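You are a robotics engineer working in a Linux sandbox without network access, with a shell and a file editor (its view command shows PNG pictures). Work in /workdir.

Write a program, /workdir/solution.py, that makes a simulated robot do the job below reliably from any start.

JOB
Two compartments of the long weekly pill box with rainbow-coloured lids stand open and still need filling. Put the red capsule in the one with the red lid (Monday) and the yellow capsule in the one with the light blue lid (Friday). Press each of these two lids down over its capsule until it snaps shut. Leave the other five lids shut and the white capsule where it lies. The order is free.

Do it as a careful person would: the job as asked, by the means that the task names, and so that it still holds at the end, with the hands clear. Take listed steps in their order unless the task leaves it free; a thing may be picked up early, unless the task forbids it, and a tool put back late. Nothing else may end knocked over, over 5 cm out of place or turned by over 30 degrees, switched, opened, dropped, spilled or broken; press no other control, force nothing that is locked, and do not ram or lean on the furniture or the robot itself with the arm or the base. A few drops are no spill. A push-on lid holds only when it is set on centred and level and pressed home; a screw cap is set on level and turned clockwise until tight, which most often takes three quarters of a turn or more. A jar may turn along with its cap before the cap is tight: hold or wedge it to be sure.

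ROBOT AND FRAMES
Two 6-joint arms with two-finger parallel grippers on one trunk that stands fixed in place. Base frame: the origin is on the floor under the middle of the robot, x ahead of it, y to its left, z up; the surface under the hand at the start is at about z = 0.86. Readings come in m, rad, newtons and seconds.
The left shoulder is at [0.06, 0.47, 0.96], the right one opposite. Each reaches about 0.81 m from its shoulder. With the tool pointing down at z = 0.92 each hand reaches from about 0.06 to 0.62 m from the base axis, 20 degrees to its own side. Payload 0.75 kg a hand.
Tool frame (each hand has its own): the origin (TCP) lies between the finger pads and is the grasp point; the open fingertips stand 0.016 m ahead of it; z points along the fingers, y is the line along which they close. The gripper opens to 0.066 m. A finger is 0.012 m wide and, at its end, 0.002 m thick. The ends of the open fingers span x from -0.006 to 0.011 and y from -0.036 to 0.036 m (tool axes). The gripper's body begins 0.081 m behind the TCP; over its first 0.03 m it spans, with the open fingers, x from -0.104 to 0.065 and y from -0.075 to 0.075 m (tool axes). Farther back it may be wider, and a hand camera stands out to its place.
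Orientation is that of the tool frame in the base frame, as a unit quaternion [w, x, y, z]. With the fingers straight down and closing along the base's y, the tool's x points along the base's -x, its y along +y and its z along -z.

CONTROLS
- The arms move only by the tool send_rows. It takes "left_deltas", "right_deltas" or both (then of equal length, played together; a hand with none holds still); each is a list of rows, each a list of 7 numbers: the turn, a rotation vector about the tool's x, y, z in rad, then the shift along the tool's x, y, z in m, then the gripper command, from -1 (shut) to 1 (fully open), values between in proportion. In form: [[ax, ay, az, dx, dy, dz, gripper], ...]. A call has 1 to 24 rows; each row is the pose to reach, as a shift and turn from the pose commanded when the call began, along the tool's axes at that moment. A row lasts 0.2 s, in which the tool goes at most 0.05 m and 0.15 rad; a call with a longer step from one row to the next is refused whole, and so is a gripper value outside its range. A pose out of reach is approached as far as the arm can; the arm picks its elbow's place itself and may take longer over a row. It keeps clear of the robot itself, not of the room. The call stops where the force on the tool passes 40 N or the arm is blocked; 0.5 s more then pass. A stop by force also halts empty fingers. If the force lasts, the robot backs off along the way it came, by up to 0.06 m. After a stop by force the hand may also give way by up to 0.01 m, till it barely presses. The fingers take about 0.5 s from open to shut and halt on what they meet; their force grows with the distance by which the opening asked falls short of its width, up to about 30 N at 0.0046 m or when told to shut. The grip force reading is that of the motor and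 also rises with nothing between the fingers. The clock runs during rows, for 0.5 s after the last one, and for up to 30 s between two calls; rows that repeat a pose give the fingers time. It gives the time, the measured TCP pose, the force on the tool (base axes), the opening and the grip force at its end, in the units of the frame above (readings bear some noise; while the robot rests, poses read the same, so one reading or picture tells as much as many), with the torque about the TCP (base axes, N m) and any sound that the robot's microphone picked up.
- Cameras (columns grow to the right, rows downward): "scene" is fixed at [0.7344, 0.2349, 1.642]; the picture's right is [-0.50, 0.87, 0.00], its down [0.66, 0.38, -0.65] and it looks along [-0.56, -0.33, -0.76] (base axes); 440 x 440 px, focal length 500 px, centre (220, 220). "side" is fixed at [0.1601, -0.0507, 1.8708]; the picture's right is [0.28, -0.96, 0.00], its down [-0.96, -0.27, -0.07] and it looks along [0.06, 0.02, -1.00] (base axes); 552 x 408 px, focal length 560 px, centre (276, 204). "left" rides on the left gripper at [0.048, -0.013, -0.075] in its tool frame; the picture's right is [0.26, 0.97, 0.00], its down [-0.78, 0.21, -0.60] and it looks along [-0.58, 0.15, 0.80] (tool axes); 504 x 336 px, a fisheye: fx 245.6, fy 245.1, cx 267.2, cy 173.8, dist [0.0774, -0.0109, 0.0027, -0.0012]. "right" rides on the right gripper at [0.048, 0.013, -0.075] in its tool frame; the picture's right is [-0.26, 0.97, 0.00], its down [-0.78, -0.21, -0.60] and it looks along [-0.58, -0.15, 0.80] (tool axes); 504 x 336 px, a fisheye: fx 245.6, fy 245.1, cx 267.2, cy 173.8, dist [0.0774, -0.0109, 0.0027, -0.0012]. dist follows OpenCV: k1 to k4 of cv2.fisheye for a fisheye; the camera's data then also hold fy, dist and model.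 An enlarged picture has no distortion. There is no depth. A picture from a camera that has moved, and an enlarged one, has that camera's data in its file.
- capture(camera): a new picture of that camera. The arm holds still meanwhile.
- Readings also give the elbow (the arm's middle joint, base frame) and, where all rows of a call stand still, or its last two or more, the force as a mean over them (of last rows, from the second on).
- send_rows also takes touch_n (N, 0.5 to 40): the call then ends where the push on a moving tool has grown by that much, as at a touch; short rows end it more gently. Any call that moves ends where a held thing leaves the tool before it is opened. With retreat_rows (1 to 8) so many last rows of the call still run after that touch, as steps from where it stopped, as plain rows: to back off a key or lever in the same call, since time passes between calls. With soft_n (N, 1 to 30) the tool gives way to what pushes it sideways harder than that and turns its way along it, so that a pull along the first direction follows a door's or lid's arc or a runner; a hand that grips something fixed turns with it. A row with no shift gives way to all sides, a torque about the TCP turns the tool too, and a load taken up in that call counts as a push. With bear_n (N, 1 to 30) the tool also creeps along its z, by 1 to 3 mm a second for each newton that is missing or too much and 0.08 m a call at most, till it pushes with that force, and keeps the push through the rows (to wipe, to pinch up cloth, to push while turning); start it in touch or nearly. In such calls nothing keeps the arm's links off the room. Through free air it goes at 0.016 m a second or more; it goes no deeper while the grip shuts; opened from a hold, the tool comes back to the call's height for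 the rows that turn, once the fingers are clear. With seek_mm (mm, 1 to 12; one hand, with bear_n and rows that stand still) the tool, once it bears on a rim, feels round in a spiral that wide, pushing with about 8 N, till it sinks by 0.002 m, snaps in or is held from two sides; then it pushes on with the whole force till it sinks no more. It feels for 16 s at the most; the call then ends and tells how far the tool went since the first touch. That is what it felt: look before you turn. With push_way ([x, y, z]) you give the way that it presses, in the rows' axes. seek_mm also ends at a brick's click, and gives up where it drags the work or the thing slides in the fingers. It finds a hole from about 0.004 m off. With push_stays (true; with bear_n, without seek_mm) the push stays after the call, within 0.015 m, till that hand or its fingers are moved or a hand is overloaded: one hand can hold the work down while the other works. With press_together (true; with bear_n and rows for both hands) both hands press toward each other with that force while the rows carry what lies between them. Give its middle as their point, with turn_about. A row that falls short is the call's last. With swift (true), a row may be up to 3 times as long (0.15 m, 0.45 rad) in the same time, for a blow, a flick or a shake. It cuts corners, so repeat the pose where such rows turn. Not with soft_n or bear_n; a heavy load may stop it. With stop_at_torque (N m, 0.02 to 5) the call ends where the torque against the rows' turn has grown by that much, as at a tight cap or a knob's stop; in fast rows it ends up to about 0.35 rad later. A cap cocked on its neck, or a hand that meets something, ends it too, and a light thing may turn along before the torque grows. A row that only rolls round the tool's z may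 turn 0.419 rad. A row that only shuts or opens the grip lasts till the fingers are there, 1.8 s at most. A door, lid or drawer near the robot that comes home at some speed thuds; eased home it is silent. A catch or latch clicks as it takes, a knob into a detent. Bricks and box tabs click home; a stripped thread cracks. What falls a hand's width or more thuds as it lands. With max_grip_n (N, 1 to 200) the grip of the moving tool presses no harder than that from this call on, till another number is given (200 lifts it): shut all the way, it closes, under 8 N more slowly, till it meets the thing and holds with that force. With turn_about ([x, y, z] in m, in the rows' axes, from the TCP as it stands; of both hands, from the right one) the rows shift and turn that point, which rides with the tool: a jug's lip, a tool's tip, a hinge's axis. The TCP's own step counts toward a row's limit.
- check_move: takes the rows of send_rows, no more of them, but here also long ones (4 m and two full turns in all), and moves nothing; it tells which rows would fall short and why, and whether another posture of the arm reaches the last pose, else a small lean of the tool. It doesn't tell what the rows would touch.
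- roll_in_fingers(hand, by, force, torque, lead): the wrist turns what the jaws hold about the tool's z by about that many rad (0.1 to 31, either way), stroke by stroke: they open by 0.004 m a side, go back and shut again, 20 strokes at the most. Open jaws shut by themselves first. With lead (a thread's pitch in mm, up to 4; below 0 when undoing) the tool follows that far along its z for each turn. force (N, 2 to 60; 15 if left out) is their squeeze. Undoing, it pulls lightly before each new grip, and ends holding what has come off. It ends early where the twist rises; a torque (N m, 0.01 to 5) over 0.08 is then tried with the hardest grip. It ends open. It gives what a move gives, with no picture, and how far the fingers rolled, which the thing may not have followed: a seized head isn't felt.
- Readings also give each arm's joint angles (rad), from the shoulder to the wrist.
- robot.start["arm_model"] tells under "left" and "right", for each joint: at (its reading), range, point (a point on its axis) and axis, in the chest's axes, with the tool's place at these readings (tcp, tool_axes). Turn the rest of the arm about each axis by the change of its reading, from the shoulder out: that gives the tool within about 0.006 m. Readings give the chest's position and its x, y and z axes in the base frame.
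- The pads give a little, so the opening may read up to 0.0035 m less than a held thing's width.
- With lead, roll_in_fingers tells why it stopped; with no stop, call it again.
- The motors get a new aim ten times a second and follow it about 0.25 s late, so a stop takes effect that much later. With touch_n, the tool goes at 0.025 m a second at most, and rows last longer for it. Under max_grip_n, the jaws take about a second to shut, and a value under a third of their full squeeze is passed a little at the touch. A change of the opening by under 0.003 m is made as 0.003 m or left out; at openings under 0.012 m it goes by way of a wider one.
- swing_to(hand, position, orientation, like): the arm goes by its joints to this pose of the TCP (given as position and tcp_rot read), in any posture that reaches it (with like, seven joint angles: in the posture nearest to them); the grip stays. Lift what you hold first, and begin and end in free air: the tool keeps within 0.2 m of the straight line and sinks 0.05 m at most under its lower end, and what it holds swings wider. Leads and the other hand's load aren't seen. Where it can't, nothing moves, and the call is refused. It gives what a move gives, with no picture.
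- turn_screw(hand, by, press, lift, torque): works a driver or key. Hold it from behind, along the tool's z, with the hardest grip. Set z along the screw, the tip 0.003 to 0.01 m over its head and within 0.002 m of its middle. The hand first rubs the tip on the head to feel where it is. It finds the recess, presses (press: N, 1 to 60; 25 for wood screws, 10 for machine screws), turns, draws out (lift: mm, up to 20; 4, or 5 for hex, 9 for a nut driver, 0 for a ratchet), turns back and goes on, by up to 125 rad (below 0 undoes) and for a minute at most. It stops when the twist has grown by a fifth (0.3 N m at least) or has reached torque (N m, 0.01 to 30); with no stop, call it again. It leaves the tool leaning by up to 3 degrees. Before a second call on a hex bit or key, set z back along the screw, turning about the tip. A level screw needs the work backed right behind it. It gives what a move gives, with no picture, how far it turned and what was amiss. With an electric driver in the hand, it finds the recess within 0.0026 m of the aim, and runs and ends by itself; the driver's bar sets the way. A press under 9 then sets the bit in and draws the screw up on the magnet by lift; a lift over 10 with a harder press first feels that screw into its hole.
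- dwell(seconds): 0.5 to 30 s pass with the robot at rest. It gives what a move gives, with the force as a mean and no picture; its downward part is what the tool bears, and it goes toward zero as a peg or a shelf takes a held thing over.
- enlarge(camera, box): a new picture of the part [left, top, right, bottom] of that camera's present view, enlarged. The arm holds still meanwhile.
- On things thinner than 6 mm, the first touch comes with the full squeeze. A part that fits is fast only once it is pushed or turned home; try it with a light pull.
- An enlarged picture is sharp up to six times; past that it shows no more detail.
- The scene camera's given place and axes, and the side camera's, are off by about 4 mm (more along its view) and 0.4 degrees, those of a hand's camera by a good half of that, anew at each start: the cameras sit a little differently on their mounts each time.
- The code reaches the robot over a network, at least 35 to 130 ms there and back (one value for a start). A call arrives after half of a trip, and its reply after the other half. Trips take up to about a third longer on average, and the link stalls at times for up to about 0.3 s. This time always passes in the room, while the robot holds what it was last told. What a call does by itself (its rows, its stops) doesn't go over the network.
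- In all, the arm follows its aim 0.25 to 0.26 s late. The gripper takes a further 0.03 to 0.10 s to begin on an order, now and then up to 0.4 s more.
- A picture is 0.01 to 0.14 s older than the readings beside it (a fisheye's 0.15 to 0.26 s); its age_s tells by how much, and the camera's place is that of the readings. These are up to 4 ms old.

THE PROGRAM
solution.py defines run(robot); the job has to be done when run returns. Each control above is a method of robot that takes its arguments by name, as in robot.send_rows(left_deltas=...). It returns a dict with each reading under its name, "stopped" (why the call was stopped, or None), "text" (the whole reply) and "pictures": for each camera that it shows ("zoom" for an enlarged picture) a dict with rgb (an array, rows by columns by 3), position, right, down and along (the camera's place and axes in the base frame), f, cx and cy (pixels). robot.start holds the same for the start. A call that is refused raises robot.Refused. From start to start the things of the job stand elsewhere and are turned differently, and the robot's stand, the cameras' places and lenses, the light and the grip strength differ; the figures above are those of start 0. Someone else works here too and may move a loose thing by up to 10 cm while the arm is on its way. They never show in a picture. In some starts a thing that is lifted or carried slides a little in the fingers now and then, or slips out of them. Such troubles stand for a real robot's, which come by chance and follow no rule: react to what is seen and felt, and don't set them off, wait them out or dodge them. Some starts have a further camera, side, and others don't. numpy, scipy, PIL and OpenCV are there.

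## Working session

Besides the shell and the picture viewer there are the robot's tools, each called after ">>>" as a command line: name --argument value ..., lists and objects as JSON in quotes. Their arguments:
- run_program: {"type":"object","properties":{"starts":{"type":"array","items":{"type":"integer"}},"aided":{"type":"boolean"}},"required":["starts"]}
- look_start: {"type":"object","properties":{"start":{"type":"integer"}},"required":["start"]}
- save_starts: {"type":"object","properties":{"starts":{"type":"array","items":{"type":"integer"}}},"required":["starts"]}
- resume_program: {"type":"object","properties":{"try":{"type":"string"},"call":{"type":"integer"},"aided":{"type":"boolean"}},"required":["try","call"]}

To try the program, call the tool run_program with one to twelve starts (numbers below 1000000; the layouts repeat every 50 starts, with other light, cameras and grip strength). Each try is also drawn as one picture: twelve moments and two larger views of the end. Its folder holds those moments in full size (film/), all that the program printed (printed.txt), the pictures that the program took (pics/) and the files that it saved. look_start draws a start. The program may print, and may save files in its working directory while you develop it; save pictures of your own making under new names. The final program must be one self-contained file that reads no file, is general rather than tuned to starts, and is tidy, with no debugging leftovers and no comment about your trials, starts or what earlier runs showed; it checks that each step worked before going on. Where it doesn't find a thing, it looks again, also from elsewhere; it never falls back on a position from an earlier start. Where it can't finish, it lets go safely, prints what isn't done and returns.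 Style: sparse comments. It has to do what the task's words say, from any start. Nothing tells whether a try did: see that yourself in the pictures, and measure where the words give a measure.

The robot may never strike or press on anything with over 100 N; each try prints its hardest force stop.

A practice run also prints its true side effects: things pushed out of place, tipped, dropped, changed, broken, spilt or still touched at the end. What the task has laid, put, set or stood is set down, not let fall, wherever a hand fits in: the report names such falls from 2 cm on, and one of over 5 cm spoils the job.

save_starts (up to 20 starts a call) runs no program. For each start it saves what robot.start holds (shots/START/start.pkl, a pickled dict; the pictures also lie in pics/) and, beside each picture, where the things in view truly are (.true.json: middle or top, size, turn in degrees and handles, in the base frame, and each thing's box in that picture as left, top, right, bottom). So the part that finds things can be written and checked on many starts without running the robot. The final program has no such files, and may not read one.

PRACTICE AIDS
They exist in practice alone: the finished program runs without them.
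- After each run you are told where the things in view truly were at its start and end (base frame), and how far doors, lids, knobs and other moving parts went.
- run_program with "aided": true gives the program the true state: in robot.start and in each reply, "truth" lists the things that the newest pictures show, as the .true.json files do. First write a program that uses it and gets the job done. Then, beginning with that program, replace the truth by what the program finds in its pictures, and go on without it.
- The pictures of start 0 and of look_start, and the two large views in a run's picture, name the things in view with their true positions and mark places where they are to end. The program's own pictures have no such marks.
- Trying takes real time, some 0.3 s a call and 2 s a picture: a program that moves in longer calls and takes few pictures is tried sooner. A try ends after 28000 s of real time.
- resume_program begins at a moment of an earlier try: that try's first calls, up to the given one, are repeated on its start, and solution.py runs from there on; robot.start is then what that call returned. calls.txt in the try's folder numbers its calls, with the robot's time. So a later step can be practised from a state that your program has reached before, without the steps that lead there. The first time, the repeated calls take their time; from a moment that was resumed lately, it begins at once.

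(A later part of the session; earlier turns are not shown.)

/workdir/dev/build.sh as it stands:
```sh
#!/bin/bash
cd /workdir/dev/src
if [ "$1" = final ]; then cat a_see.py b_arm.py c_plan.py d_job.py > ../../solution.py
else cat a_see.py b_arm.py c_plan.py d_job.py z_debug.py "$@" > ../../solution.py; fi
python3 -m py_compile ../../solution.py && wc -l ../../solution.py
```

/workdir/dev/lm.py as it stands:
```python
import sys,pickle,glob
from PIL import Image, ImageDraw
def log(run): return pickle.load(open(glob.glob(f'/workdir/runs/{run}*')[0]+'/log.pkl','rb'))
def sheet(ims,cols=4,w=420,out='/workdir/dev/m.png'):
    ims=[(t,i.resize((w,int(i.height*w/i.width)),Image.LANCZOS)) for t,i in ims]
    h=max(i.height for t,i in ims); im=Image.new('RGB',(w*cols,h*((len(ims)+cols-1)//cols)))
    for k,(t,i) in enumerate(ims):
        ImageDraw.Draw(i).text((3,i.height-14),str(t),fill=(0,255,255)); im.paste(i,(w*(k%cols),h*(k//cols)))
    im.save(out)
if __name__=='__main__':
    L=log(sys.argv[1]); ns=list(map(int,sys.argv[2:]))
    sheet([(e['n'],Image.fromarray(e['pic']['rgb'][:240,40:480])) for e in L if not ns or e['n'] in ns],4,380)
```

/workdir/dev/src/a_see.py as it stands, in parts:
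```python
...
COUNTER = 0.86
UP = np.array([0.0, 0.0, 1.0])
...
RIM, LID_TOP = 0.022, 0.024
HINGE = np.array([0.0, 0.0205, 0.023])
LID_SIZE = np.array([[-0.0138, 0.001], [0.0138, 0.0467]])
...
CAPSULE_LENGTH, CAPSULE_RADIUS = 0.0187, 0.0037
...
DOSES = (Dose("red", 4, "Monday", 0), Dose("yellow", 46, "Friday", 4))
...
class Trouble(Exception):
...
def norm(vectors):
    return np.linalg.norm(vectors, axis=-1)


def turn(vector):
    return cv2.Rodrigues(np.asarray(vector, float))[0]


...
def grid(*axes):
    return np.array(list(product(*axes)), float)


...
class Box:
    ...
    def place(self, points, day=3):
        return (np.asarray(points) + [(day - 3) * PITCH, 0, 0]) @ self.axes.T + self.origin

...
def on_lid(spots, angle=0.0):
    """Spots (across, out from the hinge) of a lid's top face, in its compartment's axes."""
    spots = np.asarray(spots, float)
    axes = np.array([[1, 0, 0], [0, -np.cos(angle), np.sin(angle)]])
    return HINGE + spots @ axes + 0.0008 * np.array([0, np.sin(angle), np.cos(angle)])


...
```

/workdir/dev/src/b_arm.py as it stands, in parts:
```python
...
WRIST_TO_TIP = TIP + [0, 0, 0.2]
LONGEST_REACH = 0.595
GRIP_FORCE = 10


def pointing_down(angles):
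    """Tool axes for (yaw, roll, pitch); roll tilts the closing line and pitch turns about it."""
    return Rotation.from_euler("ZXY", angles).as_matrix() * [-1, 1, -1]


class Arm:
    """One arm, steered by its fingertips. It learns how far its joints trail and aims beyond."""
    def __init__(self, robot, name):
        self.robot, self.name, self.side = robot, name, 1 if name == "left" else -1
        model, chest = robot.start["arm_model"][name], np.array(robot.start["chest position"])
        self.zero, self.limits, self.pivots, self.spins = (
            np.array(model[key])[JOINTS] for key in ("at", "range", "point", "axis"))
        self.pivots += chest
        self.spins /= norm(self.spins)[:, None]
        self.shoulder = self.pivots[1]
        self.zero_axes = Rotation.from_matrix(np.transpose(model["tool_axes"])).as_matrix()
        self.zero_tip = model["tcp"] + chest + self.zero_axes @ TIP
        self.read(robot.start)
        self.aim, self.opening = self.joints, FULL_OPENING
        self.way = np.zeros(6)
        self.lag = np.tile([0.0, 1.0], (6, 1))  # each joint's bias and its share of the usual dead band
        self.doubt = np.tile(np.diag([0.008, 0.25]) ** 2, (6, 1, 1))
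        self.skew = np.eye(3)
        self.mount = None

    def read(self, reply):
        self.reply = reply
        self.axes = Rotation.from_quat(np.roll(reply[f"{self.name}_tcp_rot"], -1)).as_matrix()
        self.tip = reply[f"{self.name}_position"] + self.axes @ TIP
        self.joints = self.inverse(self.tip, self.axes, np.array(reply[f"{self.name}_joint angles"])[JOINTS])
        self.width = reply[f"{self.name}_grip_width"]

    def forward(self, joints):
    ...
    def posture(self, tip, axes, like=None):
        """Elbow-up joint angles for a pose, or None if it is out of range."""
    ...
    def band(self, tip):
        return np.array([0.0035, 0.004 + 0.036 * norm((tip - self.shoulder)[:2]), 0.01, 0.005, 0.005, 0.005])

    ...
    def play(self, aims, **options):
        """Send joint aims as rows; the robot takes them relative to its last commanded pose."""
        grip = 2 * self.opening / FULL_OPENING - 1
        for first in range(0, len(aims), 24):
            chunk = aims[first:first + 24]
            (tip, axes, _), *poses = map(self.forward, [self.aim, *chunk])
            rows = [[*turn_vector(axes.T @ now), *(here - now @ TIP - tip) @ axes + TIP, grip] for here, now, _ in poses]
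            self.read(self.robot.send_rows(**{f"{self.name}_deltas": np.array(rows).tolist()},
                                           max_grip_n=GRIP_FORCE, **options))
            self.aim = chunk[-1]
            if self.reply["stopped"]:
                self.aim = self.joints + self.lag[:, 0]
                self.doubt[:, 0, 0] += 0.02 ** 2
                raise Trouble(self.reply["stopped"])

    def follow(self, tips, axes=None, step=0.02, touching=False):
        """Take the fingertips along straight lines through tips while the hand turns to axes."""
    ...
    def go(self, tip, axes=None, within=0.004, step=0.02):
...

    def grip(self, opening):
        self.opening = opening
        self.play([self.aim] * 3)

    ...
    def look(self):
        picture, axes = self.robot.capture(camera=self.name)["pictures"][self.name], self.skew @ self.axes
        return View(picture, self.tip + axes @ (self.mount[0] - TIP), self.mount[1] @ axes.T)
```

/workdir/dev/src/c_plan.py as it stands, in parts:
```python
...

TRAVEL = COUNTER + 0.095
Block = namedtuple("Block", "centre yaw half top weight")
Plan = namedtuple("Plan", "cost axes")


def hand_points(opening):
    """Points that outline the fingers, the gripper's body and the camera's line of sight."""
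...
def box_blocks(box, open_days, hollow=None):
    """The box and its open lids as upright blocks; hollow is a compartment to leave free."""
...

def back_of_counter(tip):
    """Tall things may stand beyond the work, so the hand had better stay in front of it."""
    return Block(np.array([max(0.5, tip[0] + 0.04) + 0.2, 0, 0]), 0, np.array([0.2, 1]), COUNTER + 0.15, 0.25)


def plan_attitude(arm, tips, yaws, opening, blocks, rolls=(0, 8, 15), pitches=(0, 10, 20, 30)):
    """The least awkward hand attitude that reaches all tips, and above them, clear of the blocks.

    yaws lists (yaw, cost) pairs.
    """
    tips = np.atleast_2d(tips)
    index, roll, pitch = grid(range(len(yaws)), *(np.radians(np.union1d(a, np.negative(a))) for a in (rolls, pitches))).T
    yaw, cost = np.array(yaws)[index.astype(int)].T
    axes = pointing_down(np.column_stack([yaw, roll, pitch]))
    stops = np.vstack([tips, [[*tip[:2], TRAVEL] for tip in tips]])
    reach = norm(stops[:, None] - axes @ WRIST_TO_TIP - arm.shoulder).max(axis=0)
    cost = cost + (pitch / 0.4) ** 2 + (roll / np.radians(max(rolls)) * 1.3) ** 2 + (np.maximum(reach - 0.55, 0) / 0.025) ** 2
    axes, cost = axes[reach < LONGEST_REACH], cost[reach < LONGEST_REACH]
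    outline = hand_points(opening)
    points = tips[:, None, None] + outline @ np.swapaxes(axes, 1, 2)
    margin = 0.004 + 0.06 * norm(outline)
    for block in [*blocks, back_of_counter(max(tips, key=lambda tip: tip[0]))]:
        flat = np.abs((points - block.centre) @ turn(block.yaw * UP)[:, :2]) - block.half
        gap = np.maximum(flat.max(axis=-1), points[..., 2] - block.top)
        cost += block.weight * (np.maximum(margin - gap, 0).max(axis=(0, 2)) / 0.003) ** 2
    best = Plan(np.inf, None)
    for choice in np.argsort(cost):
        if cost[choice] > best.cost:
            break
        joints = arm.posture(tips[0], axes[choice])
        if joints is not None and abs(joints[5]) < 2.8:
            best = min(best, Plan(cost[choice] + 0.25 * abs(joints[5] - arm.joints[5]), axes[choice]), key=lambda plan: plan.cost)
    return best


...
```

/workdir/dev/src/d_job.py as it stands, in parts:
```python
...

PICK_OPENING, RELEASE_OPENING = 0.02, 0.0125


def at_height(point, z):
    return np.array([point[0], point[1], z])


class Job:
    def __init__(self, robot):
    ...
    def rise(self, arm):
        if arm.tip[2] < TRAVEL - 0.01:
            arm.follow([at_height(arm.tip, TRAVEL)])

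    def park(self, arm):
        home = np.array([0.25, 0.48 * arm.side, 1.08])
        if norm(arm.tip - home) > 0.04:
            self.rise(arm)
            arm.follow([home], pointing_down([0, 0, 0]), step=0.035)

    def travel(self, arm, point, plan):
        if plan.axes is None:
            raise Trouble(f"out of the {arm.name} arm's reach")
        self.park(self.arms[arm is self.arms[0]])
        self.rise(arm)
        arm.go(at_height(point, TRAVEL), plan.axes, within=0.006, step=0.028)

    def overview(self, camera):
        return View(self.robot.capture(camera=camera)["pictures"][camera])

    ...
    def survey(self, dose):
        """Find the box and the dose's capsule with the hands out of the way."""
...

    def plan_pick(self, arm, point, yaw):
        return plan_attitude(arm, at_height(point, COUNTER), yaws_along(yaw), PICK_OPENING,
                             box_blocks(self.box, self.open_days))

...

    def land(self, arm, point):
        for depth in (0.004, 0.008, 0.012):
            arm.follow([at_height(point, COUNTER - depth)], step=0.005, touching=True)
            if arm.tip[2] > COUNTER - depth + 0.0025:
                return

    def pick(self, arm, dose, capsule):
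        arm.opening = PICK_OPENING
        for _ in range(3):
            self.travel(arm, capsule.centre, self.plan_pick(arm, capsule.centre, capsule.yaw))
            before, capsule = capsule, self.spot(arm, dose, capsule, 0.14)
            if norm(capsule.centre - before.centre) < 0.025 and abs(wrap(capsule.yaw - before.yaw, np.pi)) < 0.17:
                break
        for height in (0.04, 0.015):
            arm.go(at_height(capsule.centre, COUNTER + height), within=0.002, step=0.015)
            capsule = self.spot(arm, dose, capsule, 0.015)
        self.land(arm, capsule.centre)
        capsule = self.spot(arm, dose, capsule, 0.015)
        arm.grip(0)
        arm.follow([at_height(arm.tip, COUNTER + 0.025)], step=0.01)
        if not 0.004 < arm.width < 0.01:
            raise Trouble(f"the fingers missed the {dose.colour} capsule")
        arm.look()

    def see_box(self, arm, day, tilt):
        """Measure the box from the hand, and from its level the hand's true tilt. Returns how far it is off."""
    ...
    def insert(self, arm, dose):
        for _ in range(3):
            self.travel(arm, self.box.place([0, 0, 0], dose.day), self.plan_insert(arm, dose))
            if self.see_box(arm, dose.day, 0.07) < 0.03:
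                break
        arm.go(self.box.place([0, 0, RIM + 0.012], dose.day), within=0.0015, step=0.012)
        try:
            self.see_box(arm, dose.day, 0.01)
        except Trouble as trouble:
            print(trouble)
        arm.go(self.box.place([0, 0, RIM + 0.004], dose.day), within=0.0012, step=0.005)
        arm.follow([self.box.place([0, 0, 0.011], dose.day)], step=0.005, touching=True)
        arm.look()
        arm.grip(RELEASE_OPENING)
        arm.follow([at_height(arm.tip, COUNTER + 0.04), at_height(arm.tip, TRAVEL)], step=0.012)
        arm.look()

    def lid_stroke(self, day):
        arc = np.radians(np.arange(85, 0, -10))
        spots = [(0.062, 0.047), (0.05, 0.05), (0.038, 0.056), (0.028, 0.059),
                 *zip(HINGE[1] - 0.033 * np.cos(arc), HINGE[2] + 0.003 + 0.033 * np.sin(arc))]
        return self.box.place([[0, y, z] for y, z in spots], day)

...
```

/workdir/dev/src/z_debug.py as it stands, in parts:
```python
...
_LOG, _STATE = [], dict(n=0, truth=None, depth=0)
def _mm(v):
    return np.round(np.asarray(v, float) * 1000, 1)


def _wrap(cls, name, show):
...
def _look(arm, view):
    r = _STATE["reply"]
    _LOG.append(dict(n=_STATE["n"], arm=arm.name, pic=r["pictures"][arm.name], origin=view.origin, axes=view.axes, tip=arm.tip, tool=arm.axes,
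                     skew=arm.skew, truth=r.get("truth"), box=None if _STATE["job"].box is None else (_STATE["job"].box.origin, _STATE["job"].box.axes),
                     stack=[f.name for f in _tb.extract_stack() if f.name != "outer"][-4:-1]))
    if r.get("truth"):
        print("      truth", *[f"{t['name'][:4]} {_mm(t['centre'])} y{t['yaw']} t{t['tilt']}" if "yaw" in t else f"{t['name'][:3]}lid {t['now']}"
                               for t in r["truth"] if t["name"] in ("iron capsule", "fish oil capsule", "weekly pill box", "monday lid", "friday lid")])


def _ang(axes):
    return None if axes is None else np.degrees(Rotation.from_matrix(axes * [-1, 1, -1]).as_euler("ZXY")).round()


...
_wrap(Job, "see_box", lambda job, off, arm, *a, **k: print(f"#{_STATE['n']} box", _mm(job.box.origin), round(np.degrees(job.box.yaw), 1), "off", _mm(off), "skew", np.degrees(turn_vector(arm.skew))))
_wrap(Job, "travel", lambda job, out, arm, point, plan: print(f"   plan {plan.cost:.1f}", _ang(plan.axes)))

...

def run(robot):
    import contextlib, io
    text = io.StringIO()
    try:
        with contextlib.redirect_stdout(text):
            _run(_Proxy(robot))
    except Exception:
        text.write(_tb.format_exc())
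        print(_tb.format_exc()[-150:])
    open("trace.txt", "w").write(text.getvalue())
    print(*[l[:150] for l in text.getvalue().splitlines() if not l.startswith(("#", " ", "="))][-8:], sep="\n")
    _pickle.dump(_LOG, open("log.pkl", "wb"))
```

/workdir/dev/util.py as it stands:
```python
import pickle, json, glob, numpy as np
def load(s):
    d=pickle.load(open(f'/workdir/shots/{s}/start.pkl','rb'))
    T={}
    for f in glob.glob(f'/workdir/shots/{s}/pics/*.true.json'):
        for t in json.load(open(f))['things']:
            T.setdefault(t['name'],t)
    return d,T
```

```bash
cd /workdir/dev; python3 - <<'E'
p='src/c_plan.py'; s=open(p).read()
i=s.index('def plan_attitude')
s=s[:i]+'''def choices(degrees, scale, best=0):
    return [(np.radians(angle), ((angle - best) / scale) ** 2) for angle in degrees]


def attitudes(yaw, yaws, rolls, pitches):
    """Tool axes, both ways round, and costs for all mixes of the (angle, cost) choices."""
    mixes = grid(yaws, rolls, pitches)
    axes = pointing_down(mixes[..., 0] + [yaw, 0, 0])[:, None]
    return np.vstack([axes, axes * [-1, -1, 1]]), np.tile(mixes[..., 1].sum(axis=1), 2)


def best_plan(arm, tips, axes, costs, opening, blocks):
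    """Of several series of poses, the least awkward one that is in reach and clear of the blocks."""
    shape = np.broadcast_shapes(np.shape(tips), axes.shape[:-1])
    tips, axes = np.broadcast_to(tips, shape), np.broadcast_to(axes, (*shape, 3))
    reach = norm(tips - axes @ WRIST_TO_TIP - arm.shoulder).max(axis=1)
    costs = costs + (np.maximum(reach - 0.55, 0) / 0.025) ** 2
    blocks = [*blocks, back_of_counter(tips[..., 0].mean(axis=0).max())]
    tips, axes, costs = (values[reach < LONGEST_REACH] for values in (tips, axes, costs))
    outline = hand_points(opening)
    points, margin = tips[:, :, None] + outline @ np.swapaxes(axes, 2, 3), 0.004 + 0.06 * norm(outline)
    for block in blocks:
        flat = np.abs((points - block.centre) @ turn(block.yaw * UP)[:, :2]) - block.half
        gap = np.maximum(flat.max(axis=-1), points[..., 2] - block.top)
        costs += block.weight * (np.maximum(margin - gap, 0).max(axis=(1, 2)) / 0.003) ** 2
    best = Plan(np.inf, arm, None, None)
    for choice in np.argsort(costs):
        if costs[choice] > best.cost:
            break
        postures = [arm.posture(*pose) for pose in zip(tips[choice], axes[choice])]
        if all(joints is not None and abs(joints[5]) < 2.85 and abs(joints[5] - postures[0][5]) < 2 for joints in postures):
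            cost = costs[choice] + 0.25 * abs(postures[0][5] - arm.joints[5])
            best = cheapest([best, Plan(cost, arm, tips[choice], axes[choice])])
    return best


def cheapest(plans):
    return min(plans, key=lambda plan: plan.cost)


def plan_pick(arm, capsule, blocks):
    axes, costs = attitudes(capsule.yaw, choices(range(-24, 25, 12), 14), choices((-15, -8, 0, 8, 15), 11),
                            choices(range(-30, 31, 10), 23))
    tips = [at_height(capsule.centre, z) for z in (TRAVEL, COUNTER)]
    return best_plan(arm, tips, axes, costs, PICK_OPENING, blocks)


def plan_insert(arm, box, day, open_days):
    yaws = [(angle, 1.5 * np.cos(angle) ** 2) for angle in np.radians(range(0, 180, 15))]
    axes, costs = attitudes(box.yaw, yaws, choices(range(-20, 21, 10), 15), choices(range(-30, 31, 10), 23))
    tips = box.place([[0, 0, TRAVEL - COUNTER], [0, 0, 0.012]], day)
    return best_plan(arm, tips, axes, costs, 2 * CAPSULE_RADIUS, box_blocks(box, open_days, day))


def plan_swing(arm, box, day, open_days):
    """Poses to straddle the open lid, turn with it about its hinge till it is upright, and leave."""
    axes, costs = attitudes(box.yaw, [(0, 0)], choices(range(-30, 16, 5), 15, -15), choices(range(-20, 21, 10), 20))
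    hinge, edge = box.place([HINGE, on_lid([0, LID_SIZE[1, 1]], WIDE_OPEN)], day)
    foot = hinge + 0.2 * (edge - hinge)
    closing = axes[..., 1]
    grip = foot + closing * (closing @ (edge - foot))[..., None] / 2
    swings = [turn(box.axes[:, 0] * share * SWING) for share in (0, 0, 0.5, 1, 1)]
    tips = np.hstack([(grip - hinge) @ swing.T + hinge for swing in swings])
    axes = np.hstack([swing @ axes for swing in swings])
    for end in (0, -1):
        tips[:, end] += axes[:, end, :, 2] * (TRAVEL - tips[:, end, 2:]) / axes[:, end, 2:, 2]
    return best_plan(arm, tips, axes, costs, 0.035, box_blocks(box, open_days - {day})[:-7])


def lid_stroke(box, day):
    """The fingertips' way from behind the upright lid, ever downward, to its front end."""
    arc = np.radians(np.arange(75, 0, -10))
    spots = [(0.041, 0.062), *zip(HINGE[1] - 0.036 * np.cos(arc), HINGE[2] + 0.002 + 0.034 * np.sin(arc))]
    return box.place([[0, y, z] for y, z in spots], day)


def plan_press(arm, box, day, open_days):
    axes, costs = attitudes(box.yaw, choices((-30, 0, 30), 25), choices(range(-20, 21, 10), 18), choices(range(-20, 21, 10), 18))
    first, last = lid_stroke(box, day)[[0, -1]]
    tips = [at_height(last, TRAVEL), at_height(first, TRAVEL), first, last]
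    return best_plan(arm, tips, axes, costs, 0, box_blocks(box, open_days - {day})[:-7])
'''
s=s.replace('''Plan = namedtuple("Plan", "cost axes")
''','''Plan = namedtuple("Plan", "cost arm tips axes")


def at_height(point, z):
    return np.array([point[0], point[1], z])
''').replace('TRAVEL = COUNTER + 0.095\n','TRAVEL = COUNTER + 0.095\nPICK_OPENING, RELEASE_OPENING = 0.02, 0.0125\nWIDE_OPEN, SWING = np.radians([120, 34])\n')
s=s.replace('def back_of_counter(tip):','def back_of_counter(x):').replace('max(0.5, tip[0] + 0.04)','max(0.5, x + 0.04)')
open(p,'w').write(s)

p='src/b_arm.py'; s=open(p).read()
s=s.replace('GRIP_FORCE = 10\n','STIFFNESS = np.array([60, 380, 330, 15, 55, 15])  # N m/rad\nGRIP_FORCE = 10\n')
s=s.replace('''        self.mount = None
''','''        self.mount = None
        self.clicks = 0
''')
s=s.replace('''            self.aim = chunk[-1]
''','''            self.aim = chunk[-1]
            self.clicks += "click" in self.reply["text"]
''')
s=s.replace('''    def grip(self, opening):''','''    def press(self, force):
        """Load each joint for a push straight down, so that the fingertips don't wander."""
        torques = -force * self.forward(self.joints)[2][2]
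        slack = self.lag[:, 1] * self.band(self.tip) * np.tanh(torques / 0.5)
        self.play(np.linspace(self.aim, self.joints + self.lag[:, 0] + slack + torques / STIFFNESS, 4)[1:])

    def grip(self, opening):''')
open(p,'w').write(s)

p='src/d_job.py'; s=open(p).read()
s=s.replace('''PICK_OPENING, RELEASE_OPENING = 0.02, 0.0125


def at_height(point, z):
    return np.array([point[0], point[1], z])


''','')
def cut(s,a,b,new): 
    i=s.index(a); j=s.index(b,i); return s[:i]+new+s[j:]
s=cut(s,'    def travel(','    def overview(','''    def travel(self, plan):
        arm = plan.arm
        if plan.tips is None:
            raise Trouble("it is out of reach")
        self.park(self.arms[arm is self.arms[0]])
        self.rise(arm)
        arm.go(plan.tips[0], arm.skew.T @ plan.axes[0], within=0.006, step=0.028)

''')
s=cut(s,'    def plan_pick(','    def land(','')
s=s.replace('self.travel(arm, capsule.centre, self.plan_pick(arm, capsule.centre, capsule.yaw))','self.travel(plan_pick(arm, capsule, box_blocks(self.box, self.open_days)))')
s=s.replace('self.travel(arm, self.box.place([0, 0, 0], dose.day), self.plan_insert(arm, dose))','self.travel(plan_insert(arm, self.box, dose.day, self.open_days))')
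s=cut(s,'    def lid_stroke(','def run(','''    def hover(self, planner, arms, day):
        """Go to a plan's first pose and plan anew from there, till the box is where the plan has it."""
        for _ in range(4):
            plan = cheapest(planner(arm, self.box, day, self.open_days) for arm in arms)
            self.travel(plan)
            if self.see_box(plan.arm, day, 0.05) < 0.02:
                return planner(plan.arm, self.box, day, self.open_days)
        raise Trouble("the box does not hold still")

    def swing_lid(self, day):
        """The box is too light to push against, so the lid is turned upright between the fingers."""
        for arm in self.arms:
            arm.opening = 0.05
        plan = self.hover(plan_swing, self.arms, day)
        arm, axes = plan.arm, plan.arm.skew.T @ plan.axes
        span = 0.8 * abs(plan.axes[1][:, 1] @ self.box.axes @ (on_lid([0, LID_SIZE[1, 1]], WIDE_OPEN) - HINGE)) + 0.004
        arm.opening = span + 0.018
        arm.go(plan.tips[0], axes[0], within=0.003)
        arm.go(plan.tips[1], axes[1], within=0.002, step=0.012)
        arm.look()
        arm.grip(span)
        arm.look()
        for tip, attitude in zip(plan.tips[2:4], axes[2:4]):
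            arm.follow([tip], attitude, step=0.001, touching=True)
            arm.look()
        arm.grip(span + 0.018)
        arm.follow(plan.tips[4:], step=0.012)
        arm.look()

    def press_lid(self, day):
        for arm in self.arms:
            arm.opening = 0.05
        plan = self.hover(plan_press, self.arms, day)
        arm, stroke, clicks = plan.arm, lid_stroke(self.box, day), plan.arm.clicks
        arm.opening = 0
        arm.go(plan.tips[1], arm.skew.T @ plan.axes[1])
        arm.go(stroke[0], within=0.003, step=0.012)
        for part in np.array_split(stroke[1:], 2):
            arm.follow(part, step=0.006, touching=True)
            arm.look()
        arm.follow([at_height(stroke[-1], COUNTER + LID_TOP - 0.001)], step=0.003, touching=True)
        for force in (4, 8, 12, 17, 22, 27):
            if arm.clicks > clicks:
                break
            arm.press(force)
        arm.look()
        self.rise(arm)
        arm.grip(0.05)
        arm.look()
        self.open_days.discard(day)

    def fill(self, dose):
        capsule = self.survey(dose)
        blocks = box_blocks(self.box, self.open_days)
        arm = min(self.arms, key=lambda arm: plan_pick(arm, capsule, blocks).cost + plan_insert(arm, self.box, dose.day, self.open_days).cost)
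        self.pick(arm, dose, capsule)
        self.insert(arm, dose)
        self.swing_lid(dose.day)
        self.press_lid(dose.day)


''')
open(p,'w').write(s)
p='src/z_debug.py'; s=open(p).read()
s=s.replace('''lambda job, out, arm, point, plan: print(f"   plan {plan.cost:.1f}", _ang(plan.axes)))''','''lambda job, out, plan: print(f"   plan {plan.cost:.1f}", _ang(plan.axes[0])))
_wrap(Arm, "press", lambda arm, out, f: print(f"#{_STATE['n']} press {f} tip {_mm(arm.tip)} F {arm.reply[arm.name + '_force']} clicks {arm.clicks}"))''')
s=s.replace('''for t in r["truth"] if t["name"] in ("iron capsule", "fish oil capsule", "weekly pill box", "monday lid", "friday lid")])''','''for t in r["truth"] if t["name"] in ("iron capsule", "fish oil capsule", "weekly pill box", "monday lid", "friday lid")
                               and _STATE.get(t["name"]) != (_STATE.update({t["name"]: str({k: v for k, v in t.items() if k != "box"})}) or _STATE[t["name"]])])''')
open(p,'w').write(s)
E
cat > t_plan.py <<'E'
import sys,time
from util import *
exec(''.join(open(f'src/{f}.py').read() for f in ('a_see','b_arm','c_plan')))
class R: pass
def ang(p):
    if p.axes is None: return '      --          '
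    y,r,pi=np.degrees(Rotation.from_matrix(p.axes[0]*[-1,1,-1]).as_euler('ZXY')); return f'{p.arm.name[0]}{p.cost:5.1f} {y:4.0f} {r:3.0f} {pi:3.0f}'
t0=time.time()
for s in range(40):
    d,T=load(s); r=R(); r.start=d
    arms=[Arm(r,'left'),Arm(r,'right')]
    yaw=np.radians(T['monday compartment']['yaw']); A=turn(yaw*UP)
    box=Box(np.array([*T['monday compartment']['top'][:2],0.86])+A@[0.09,0,0],A)
    P=[cheapest(f(a,box,dose.day,{0,4}) for a in arms) for dose in DOSES for f in (plan_swing,plan_press)]
    if max(p.cost for p in P)>4: print(s,round(np.degrees(yaw)),' | '.join(map(ang,P)))
print(time.time()-t0)
E
python3 t_plan.py; ./build.sh
```

```text
1 121 r 13.6  121 -30  20 | r  3.1  -59  20 -20 | l  2.4  -59  20 -20 | r  1.6  -59  20   0
2 -99 r  8.8   81 -15 -20 | r  2.0   81 -20 -10 | r  5.1   81 -15 -10 | r  0.6   81 -10   0
17 -166 r  6.8 -166 -25  20 | r  3.5 -166 -10  20 | r  0.6   14  20 -10 | r  0.4   14   0 -10
37 -139 l  5.4 -139  10  20 | l  1.7   41 -20 -10 | r  1.0   41  20 -10 | r  0.9   41  10 -10
12.17733359336853
918 ../../solution.py
```

>>> run_program --starts '[0]' --aided true

```text
start 0: the program ran to its end; ended at 56 s after 45 calls; force stops 0; side effects: none; picture: runs/009_start0/film.png
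truly, at the start (base frame, m): iron capsule middle [0.342, 0.207, 0.864], turned 176.0 degrees; monday compartment top [0.326, 0.119, 0.863], turned -115.0 degrees; monday lid middle [0.356, 0.105, 0.904], turned to 120.0 degrees (shut 0.0, open 120.0); fish oil capsule middle [0.439, -0.296, 0.864], turned 129.0 degrees; friday compartment top [0.275, 0.01, 0.863], turned -115.0 degrees; friday lid middle [0.306, -0.004, 0.904], turned to 120.0 degrees (shut 0.0, open 120.0); sunday lid middle [0.248, -0.043, 0.884], turned to -0.0 degrees (shut 0.0, open 120.0); saturday lid middle [0.26, -0.016, 0.884], turned to -0.0 degrees (shut 0.0, open 120.0); thursday lid middle [0.285, 0.038, 0.884], turned to -0.0 degrees (shut 0.0, open 120.0); tuesday lid middle [0.31, 0.093, 0.884], turned to -0.0 degrees (shut 0.0, open 120.0); weekly pill box middle [0.288, 0.037, 0.871], turned -115.0 degrees; wednesday lid middle [0.298, 0.065, 0.884], turned to -0.0 degrees (shut 0.0, open 120.0); magnesium capsule middle [0.34, -0.25, 0.864], turned -90.0 degrees; heated hair roller middle [0.535, 0.335, 0.891], turned -90.0 degrees; water jug middle [0.57, 0.13, 0.932], turned 110.0 degrees; heated hair roller middle [0.59, 0.3, 0.891], turned -90.0 degrees
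truly, at the end (base frame, m): iron capsule middle [0.324, 0.119, 0.867], turned 170.0 degrees; monday compartment top [0.327, 0.119, 0.863], turned -115.0 degrees; monday lid middle [0.348, 0.109, 0.907], turned to 94.2 degrees (shut 0.0, open 120.0); fish oil capsule middle [0.439, -0.296, 0.864], turned 129.0 degrees; friday compartment top [0.276, 0.01, 0.863], turned -115.0 degrees; friday lid middle [0.306, -0.004, 0.904], turned to 120.0 degrees (shut 0.0, open 120.0); tuesday lid middle [0.311, 0.093, 0.884], turned to -0.0 degrees (shut 0.0, open 120.0); wednesday lid middle [0.299, 0.066, 0.884], turned to -0.0 degrees (shut 0.0, open 120.0); thursday lid middle [0.286, 0.038, 0.884], turned to -0.0 degrees (shut 0.0, open 120.0); weekly pill box middle [0.289, 0.037, 0.871], turned -115.0 degrees; saturday lid middle [0.261, -0.016, 0.884], turned to -0.0 degrees (shut 0.0, open 120.0); sunday lid middle [0.248, -0.043, 0.884], turned to -0.0 degrees (shut 0.0, open 120.0); water jug middle [0.57, 0.13, 0.932], turned 110.0 degrees; left glasses arm middle [0.565, -0.085, 0.869], turned to -0.0 degrees (shut 0.0, open 88.0); pair of glasses middle [0.56, -0.09, 0.866], turned -78.0 degrees; magnesium capsule middle [0.34, -0.25, 0.864], turned -90.0 degrees
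truly, parts that move: monday lid turns from 0 (shut) to 120 (open) degrees: 120 at the start, 94.2 to 120 on the way, 94.2 at the end; friday lid turns from 0 (shut) to 120 (open) degrees: 120 at the start, 120 to 120 on the way, 120 at the end; sunday lid turns from 0 (shut) to 120 (open) degrees: -0 at the start, -0 to -0 on the way, -0 at the end; saturday lid turns from 0 (shut) to 120 (open) degrees: -0 at the start, -0 to -0 on the way, -0 at the end; thursday lid turns from 0 (shut) to 120 (open) degrees: -0 at the start, -0 to -0 on the way, -0 at the end; tuesday lid turns from 0 (shut) to 120 (open) degrees: -0 at the start, -0 to -0 on the way, -0 at the end; wednesday lid turns from 0 (shut) to 120 (open) degrees: -0 at the start, -0 to -0 on the way, -0 at the end; right glasses arm turns from 0 (shut) to 88 (open) degrees: -0 at the start, -0 to -0 on the way, -0 at the end
  File "solution.py", line 727, in see_box
    raise Trouble("the box is not where it was seen")
<run_path>.Trouble: the box is not where it was seen

Traceback (most recent call last):
<run_path>.Trouble: the box is not where it was seen
```

```bash
cd /workdir; cat $(ls -d runs/* | tail -1)/trace.txt | grep -v '^ *truth *$' | awk '/grip 0.0125/{p=1} /survey/{p=0} p' | cut -c1-160
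```

```text
#26 grip 0.0125 w 0.013 f 0.0
#27 t34.7 l to [323.6 120.9 955. ] err [ 0.5  0.9 -0.7] F [0.0, 1.0, -9.4] w 0.013
      truth iron [323. 119. 867.] y170.0 t117 frilid 120.0
#29 t39.2 l to [364.  104.1 955. ] err [ 0.7 -0.4 -0.3] F [-17.5, 17.7, -5.9] w 0.0499
   plan 0.5 [68. 10.  0.]
#30 box [291.3  34.1 861.7] -112.6 off 4.4 skew [ 1.1 -3.2  0. ]
#31 t40.7 l to [365.7 100.6 955. ] err [-0.2 -0.6  0.2] F [-13.4, 13.1, -4.1] w 0.0379
#32 t42.9 l to [355.4 104.9 891.5] err [-0.4  0.3 -2.1] F [5.9, -5.2, 4.8] w 0.0348
#33 t44.1 l to [355.4 104.9 891.5] err [-0.4 -0.  -0.8] F [1.8, -1.4, -7.2] w 0.0348
#35 grip 0.017379391350565473 w 0.017 f 0.1
      truth iron [324. 119. 867.] y170.0 t117 monlid 120.0 week [289.  37. 871.] y-115.0 t0
#37 t48.1 l to [353.1 105.9 894.6] err [0.4 1.  0.8] F [12.7, -15.9, -0.3] w 0.017
      truth iron [325. 119. 867.] y169.0 t117 monlid 109.8 frilid 120.0
#39 t50.0 l to [350.  107.2 896.7] err [-0.3  0.9  1.6] F [10.8, -14.7, -2.1] w 0.017
      truth iron [324. 119. 867.] y170.0 t117 monlid 94.2 frilid 120.0
#41 grip 0.035379391350565476 w 0.035 f 0.1
#42 t53.7 l to [326.1 117.2 955. ] err [-0.2  0.9  1.7] F [0.8, 0.4, -9.9] w 0.035
#44 t55.9 l to [311.7 123.1 955. ] err [0.  0.1 2.6] F [-12.2, 14.0, -4.9] w 0.0499
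   plan 0.1 [67.  0.  0.]
   !see_box: Trouble the box is not where it was seen
Traceback (most recent call last):
  File "solution.py", line 912, in run
    _run(_Proxy(robot))
    ~~~~^^^^^^^^^^^^^^^
  File "solution.py", line 815, in run
    job.fill(dose)
    ~~~~~~~~^^^^^^
  File "solution.py", line 809, in fill
    self.press_lid(dose.day)
    ~~~~~~~~~~~~~~^^^^^^^^^^
  File "solution.py", line 783, in press_lid
    plan = self.hover(plan_press, self.arms, day)
  File "solution.py", line 756, in hover
    if self.see_box(plan.arm, day, 0.05) < 0.02:
       ~~~~~~~~~~~~^^^^^^^^^^^^^^^^^^^^^
  File "solution.py", line 837, in outer
    out = inner(self, *a, **k)
  File "solution.py", line 727, in see_box
    raise Trouble("the box is not where it was seen")
<run_path>.Trouble: the box is not where it was seen
```

```bash
cd /workdir/dev; python3 lm.py 009 30 34 36 38 40 43 45 28
```

```text
(no output)
```

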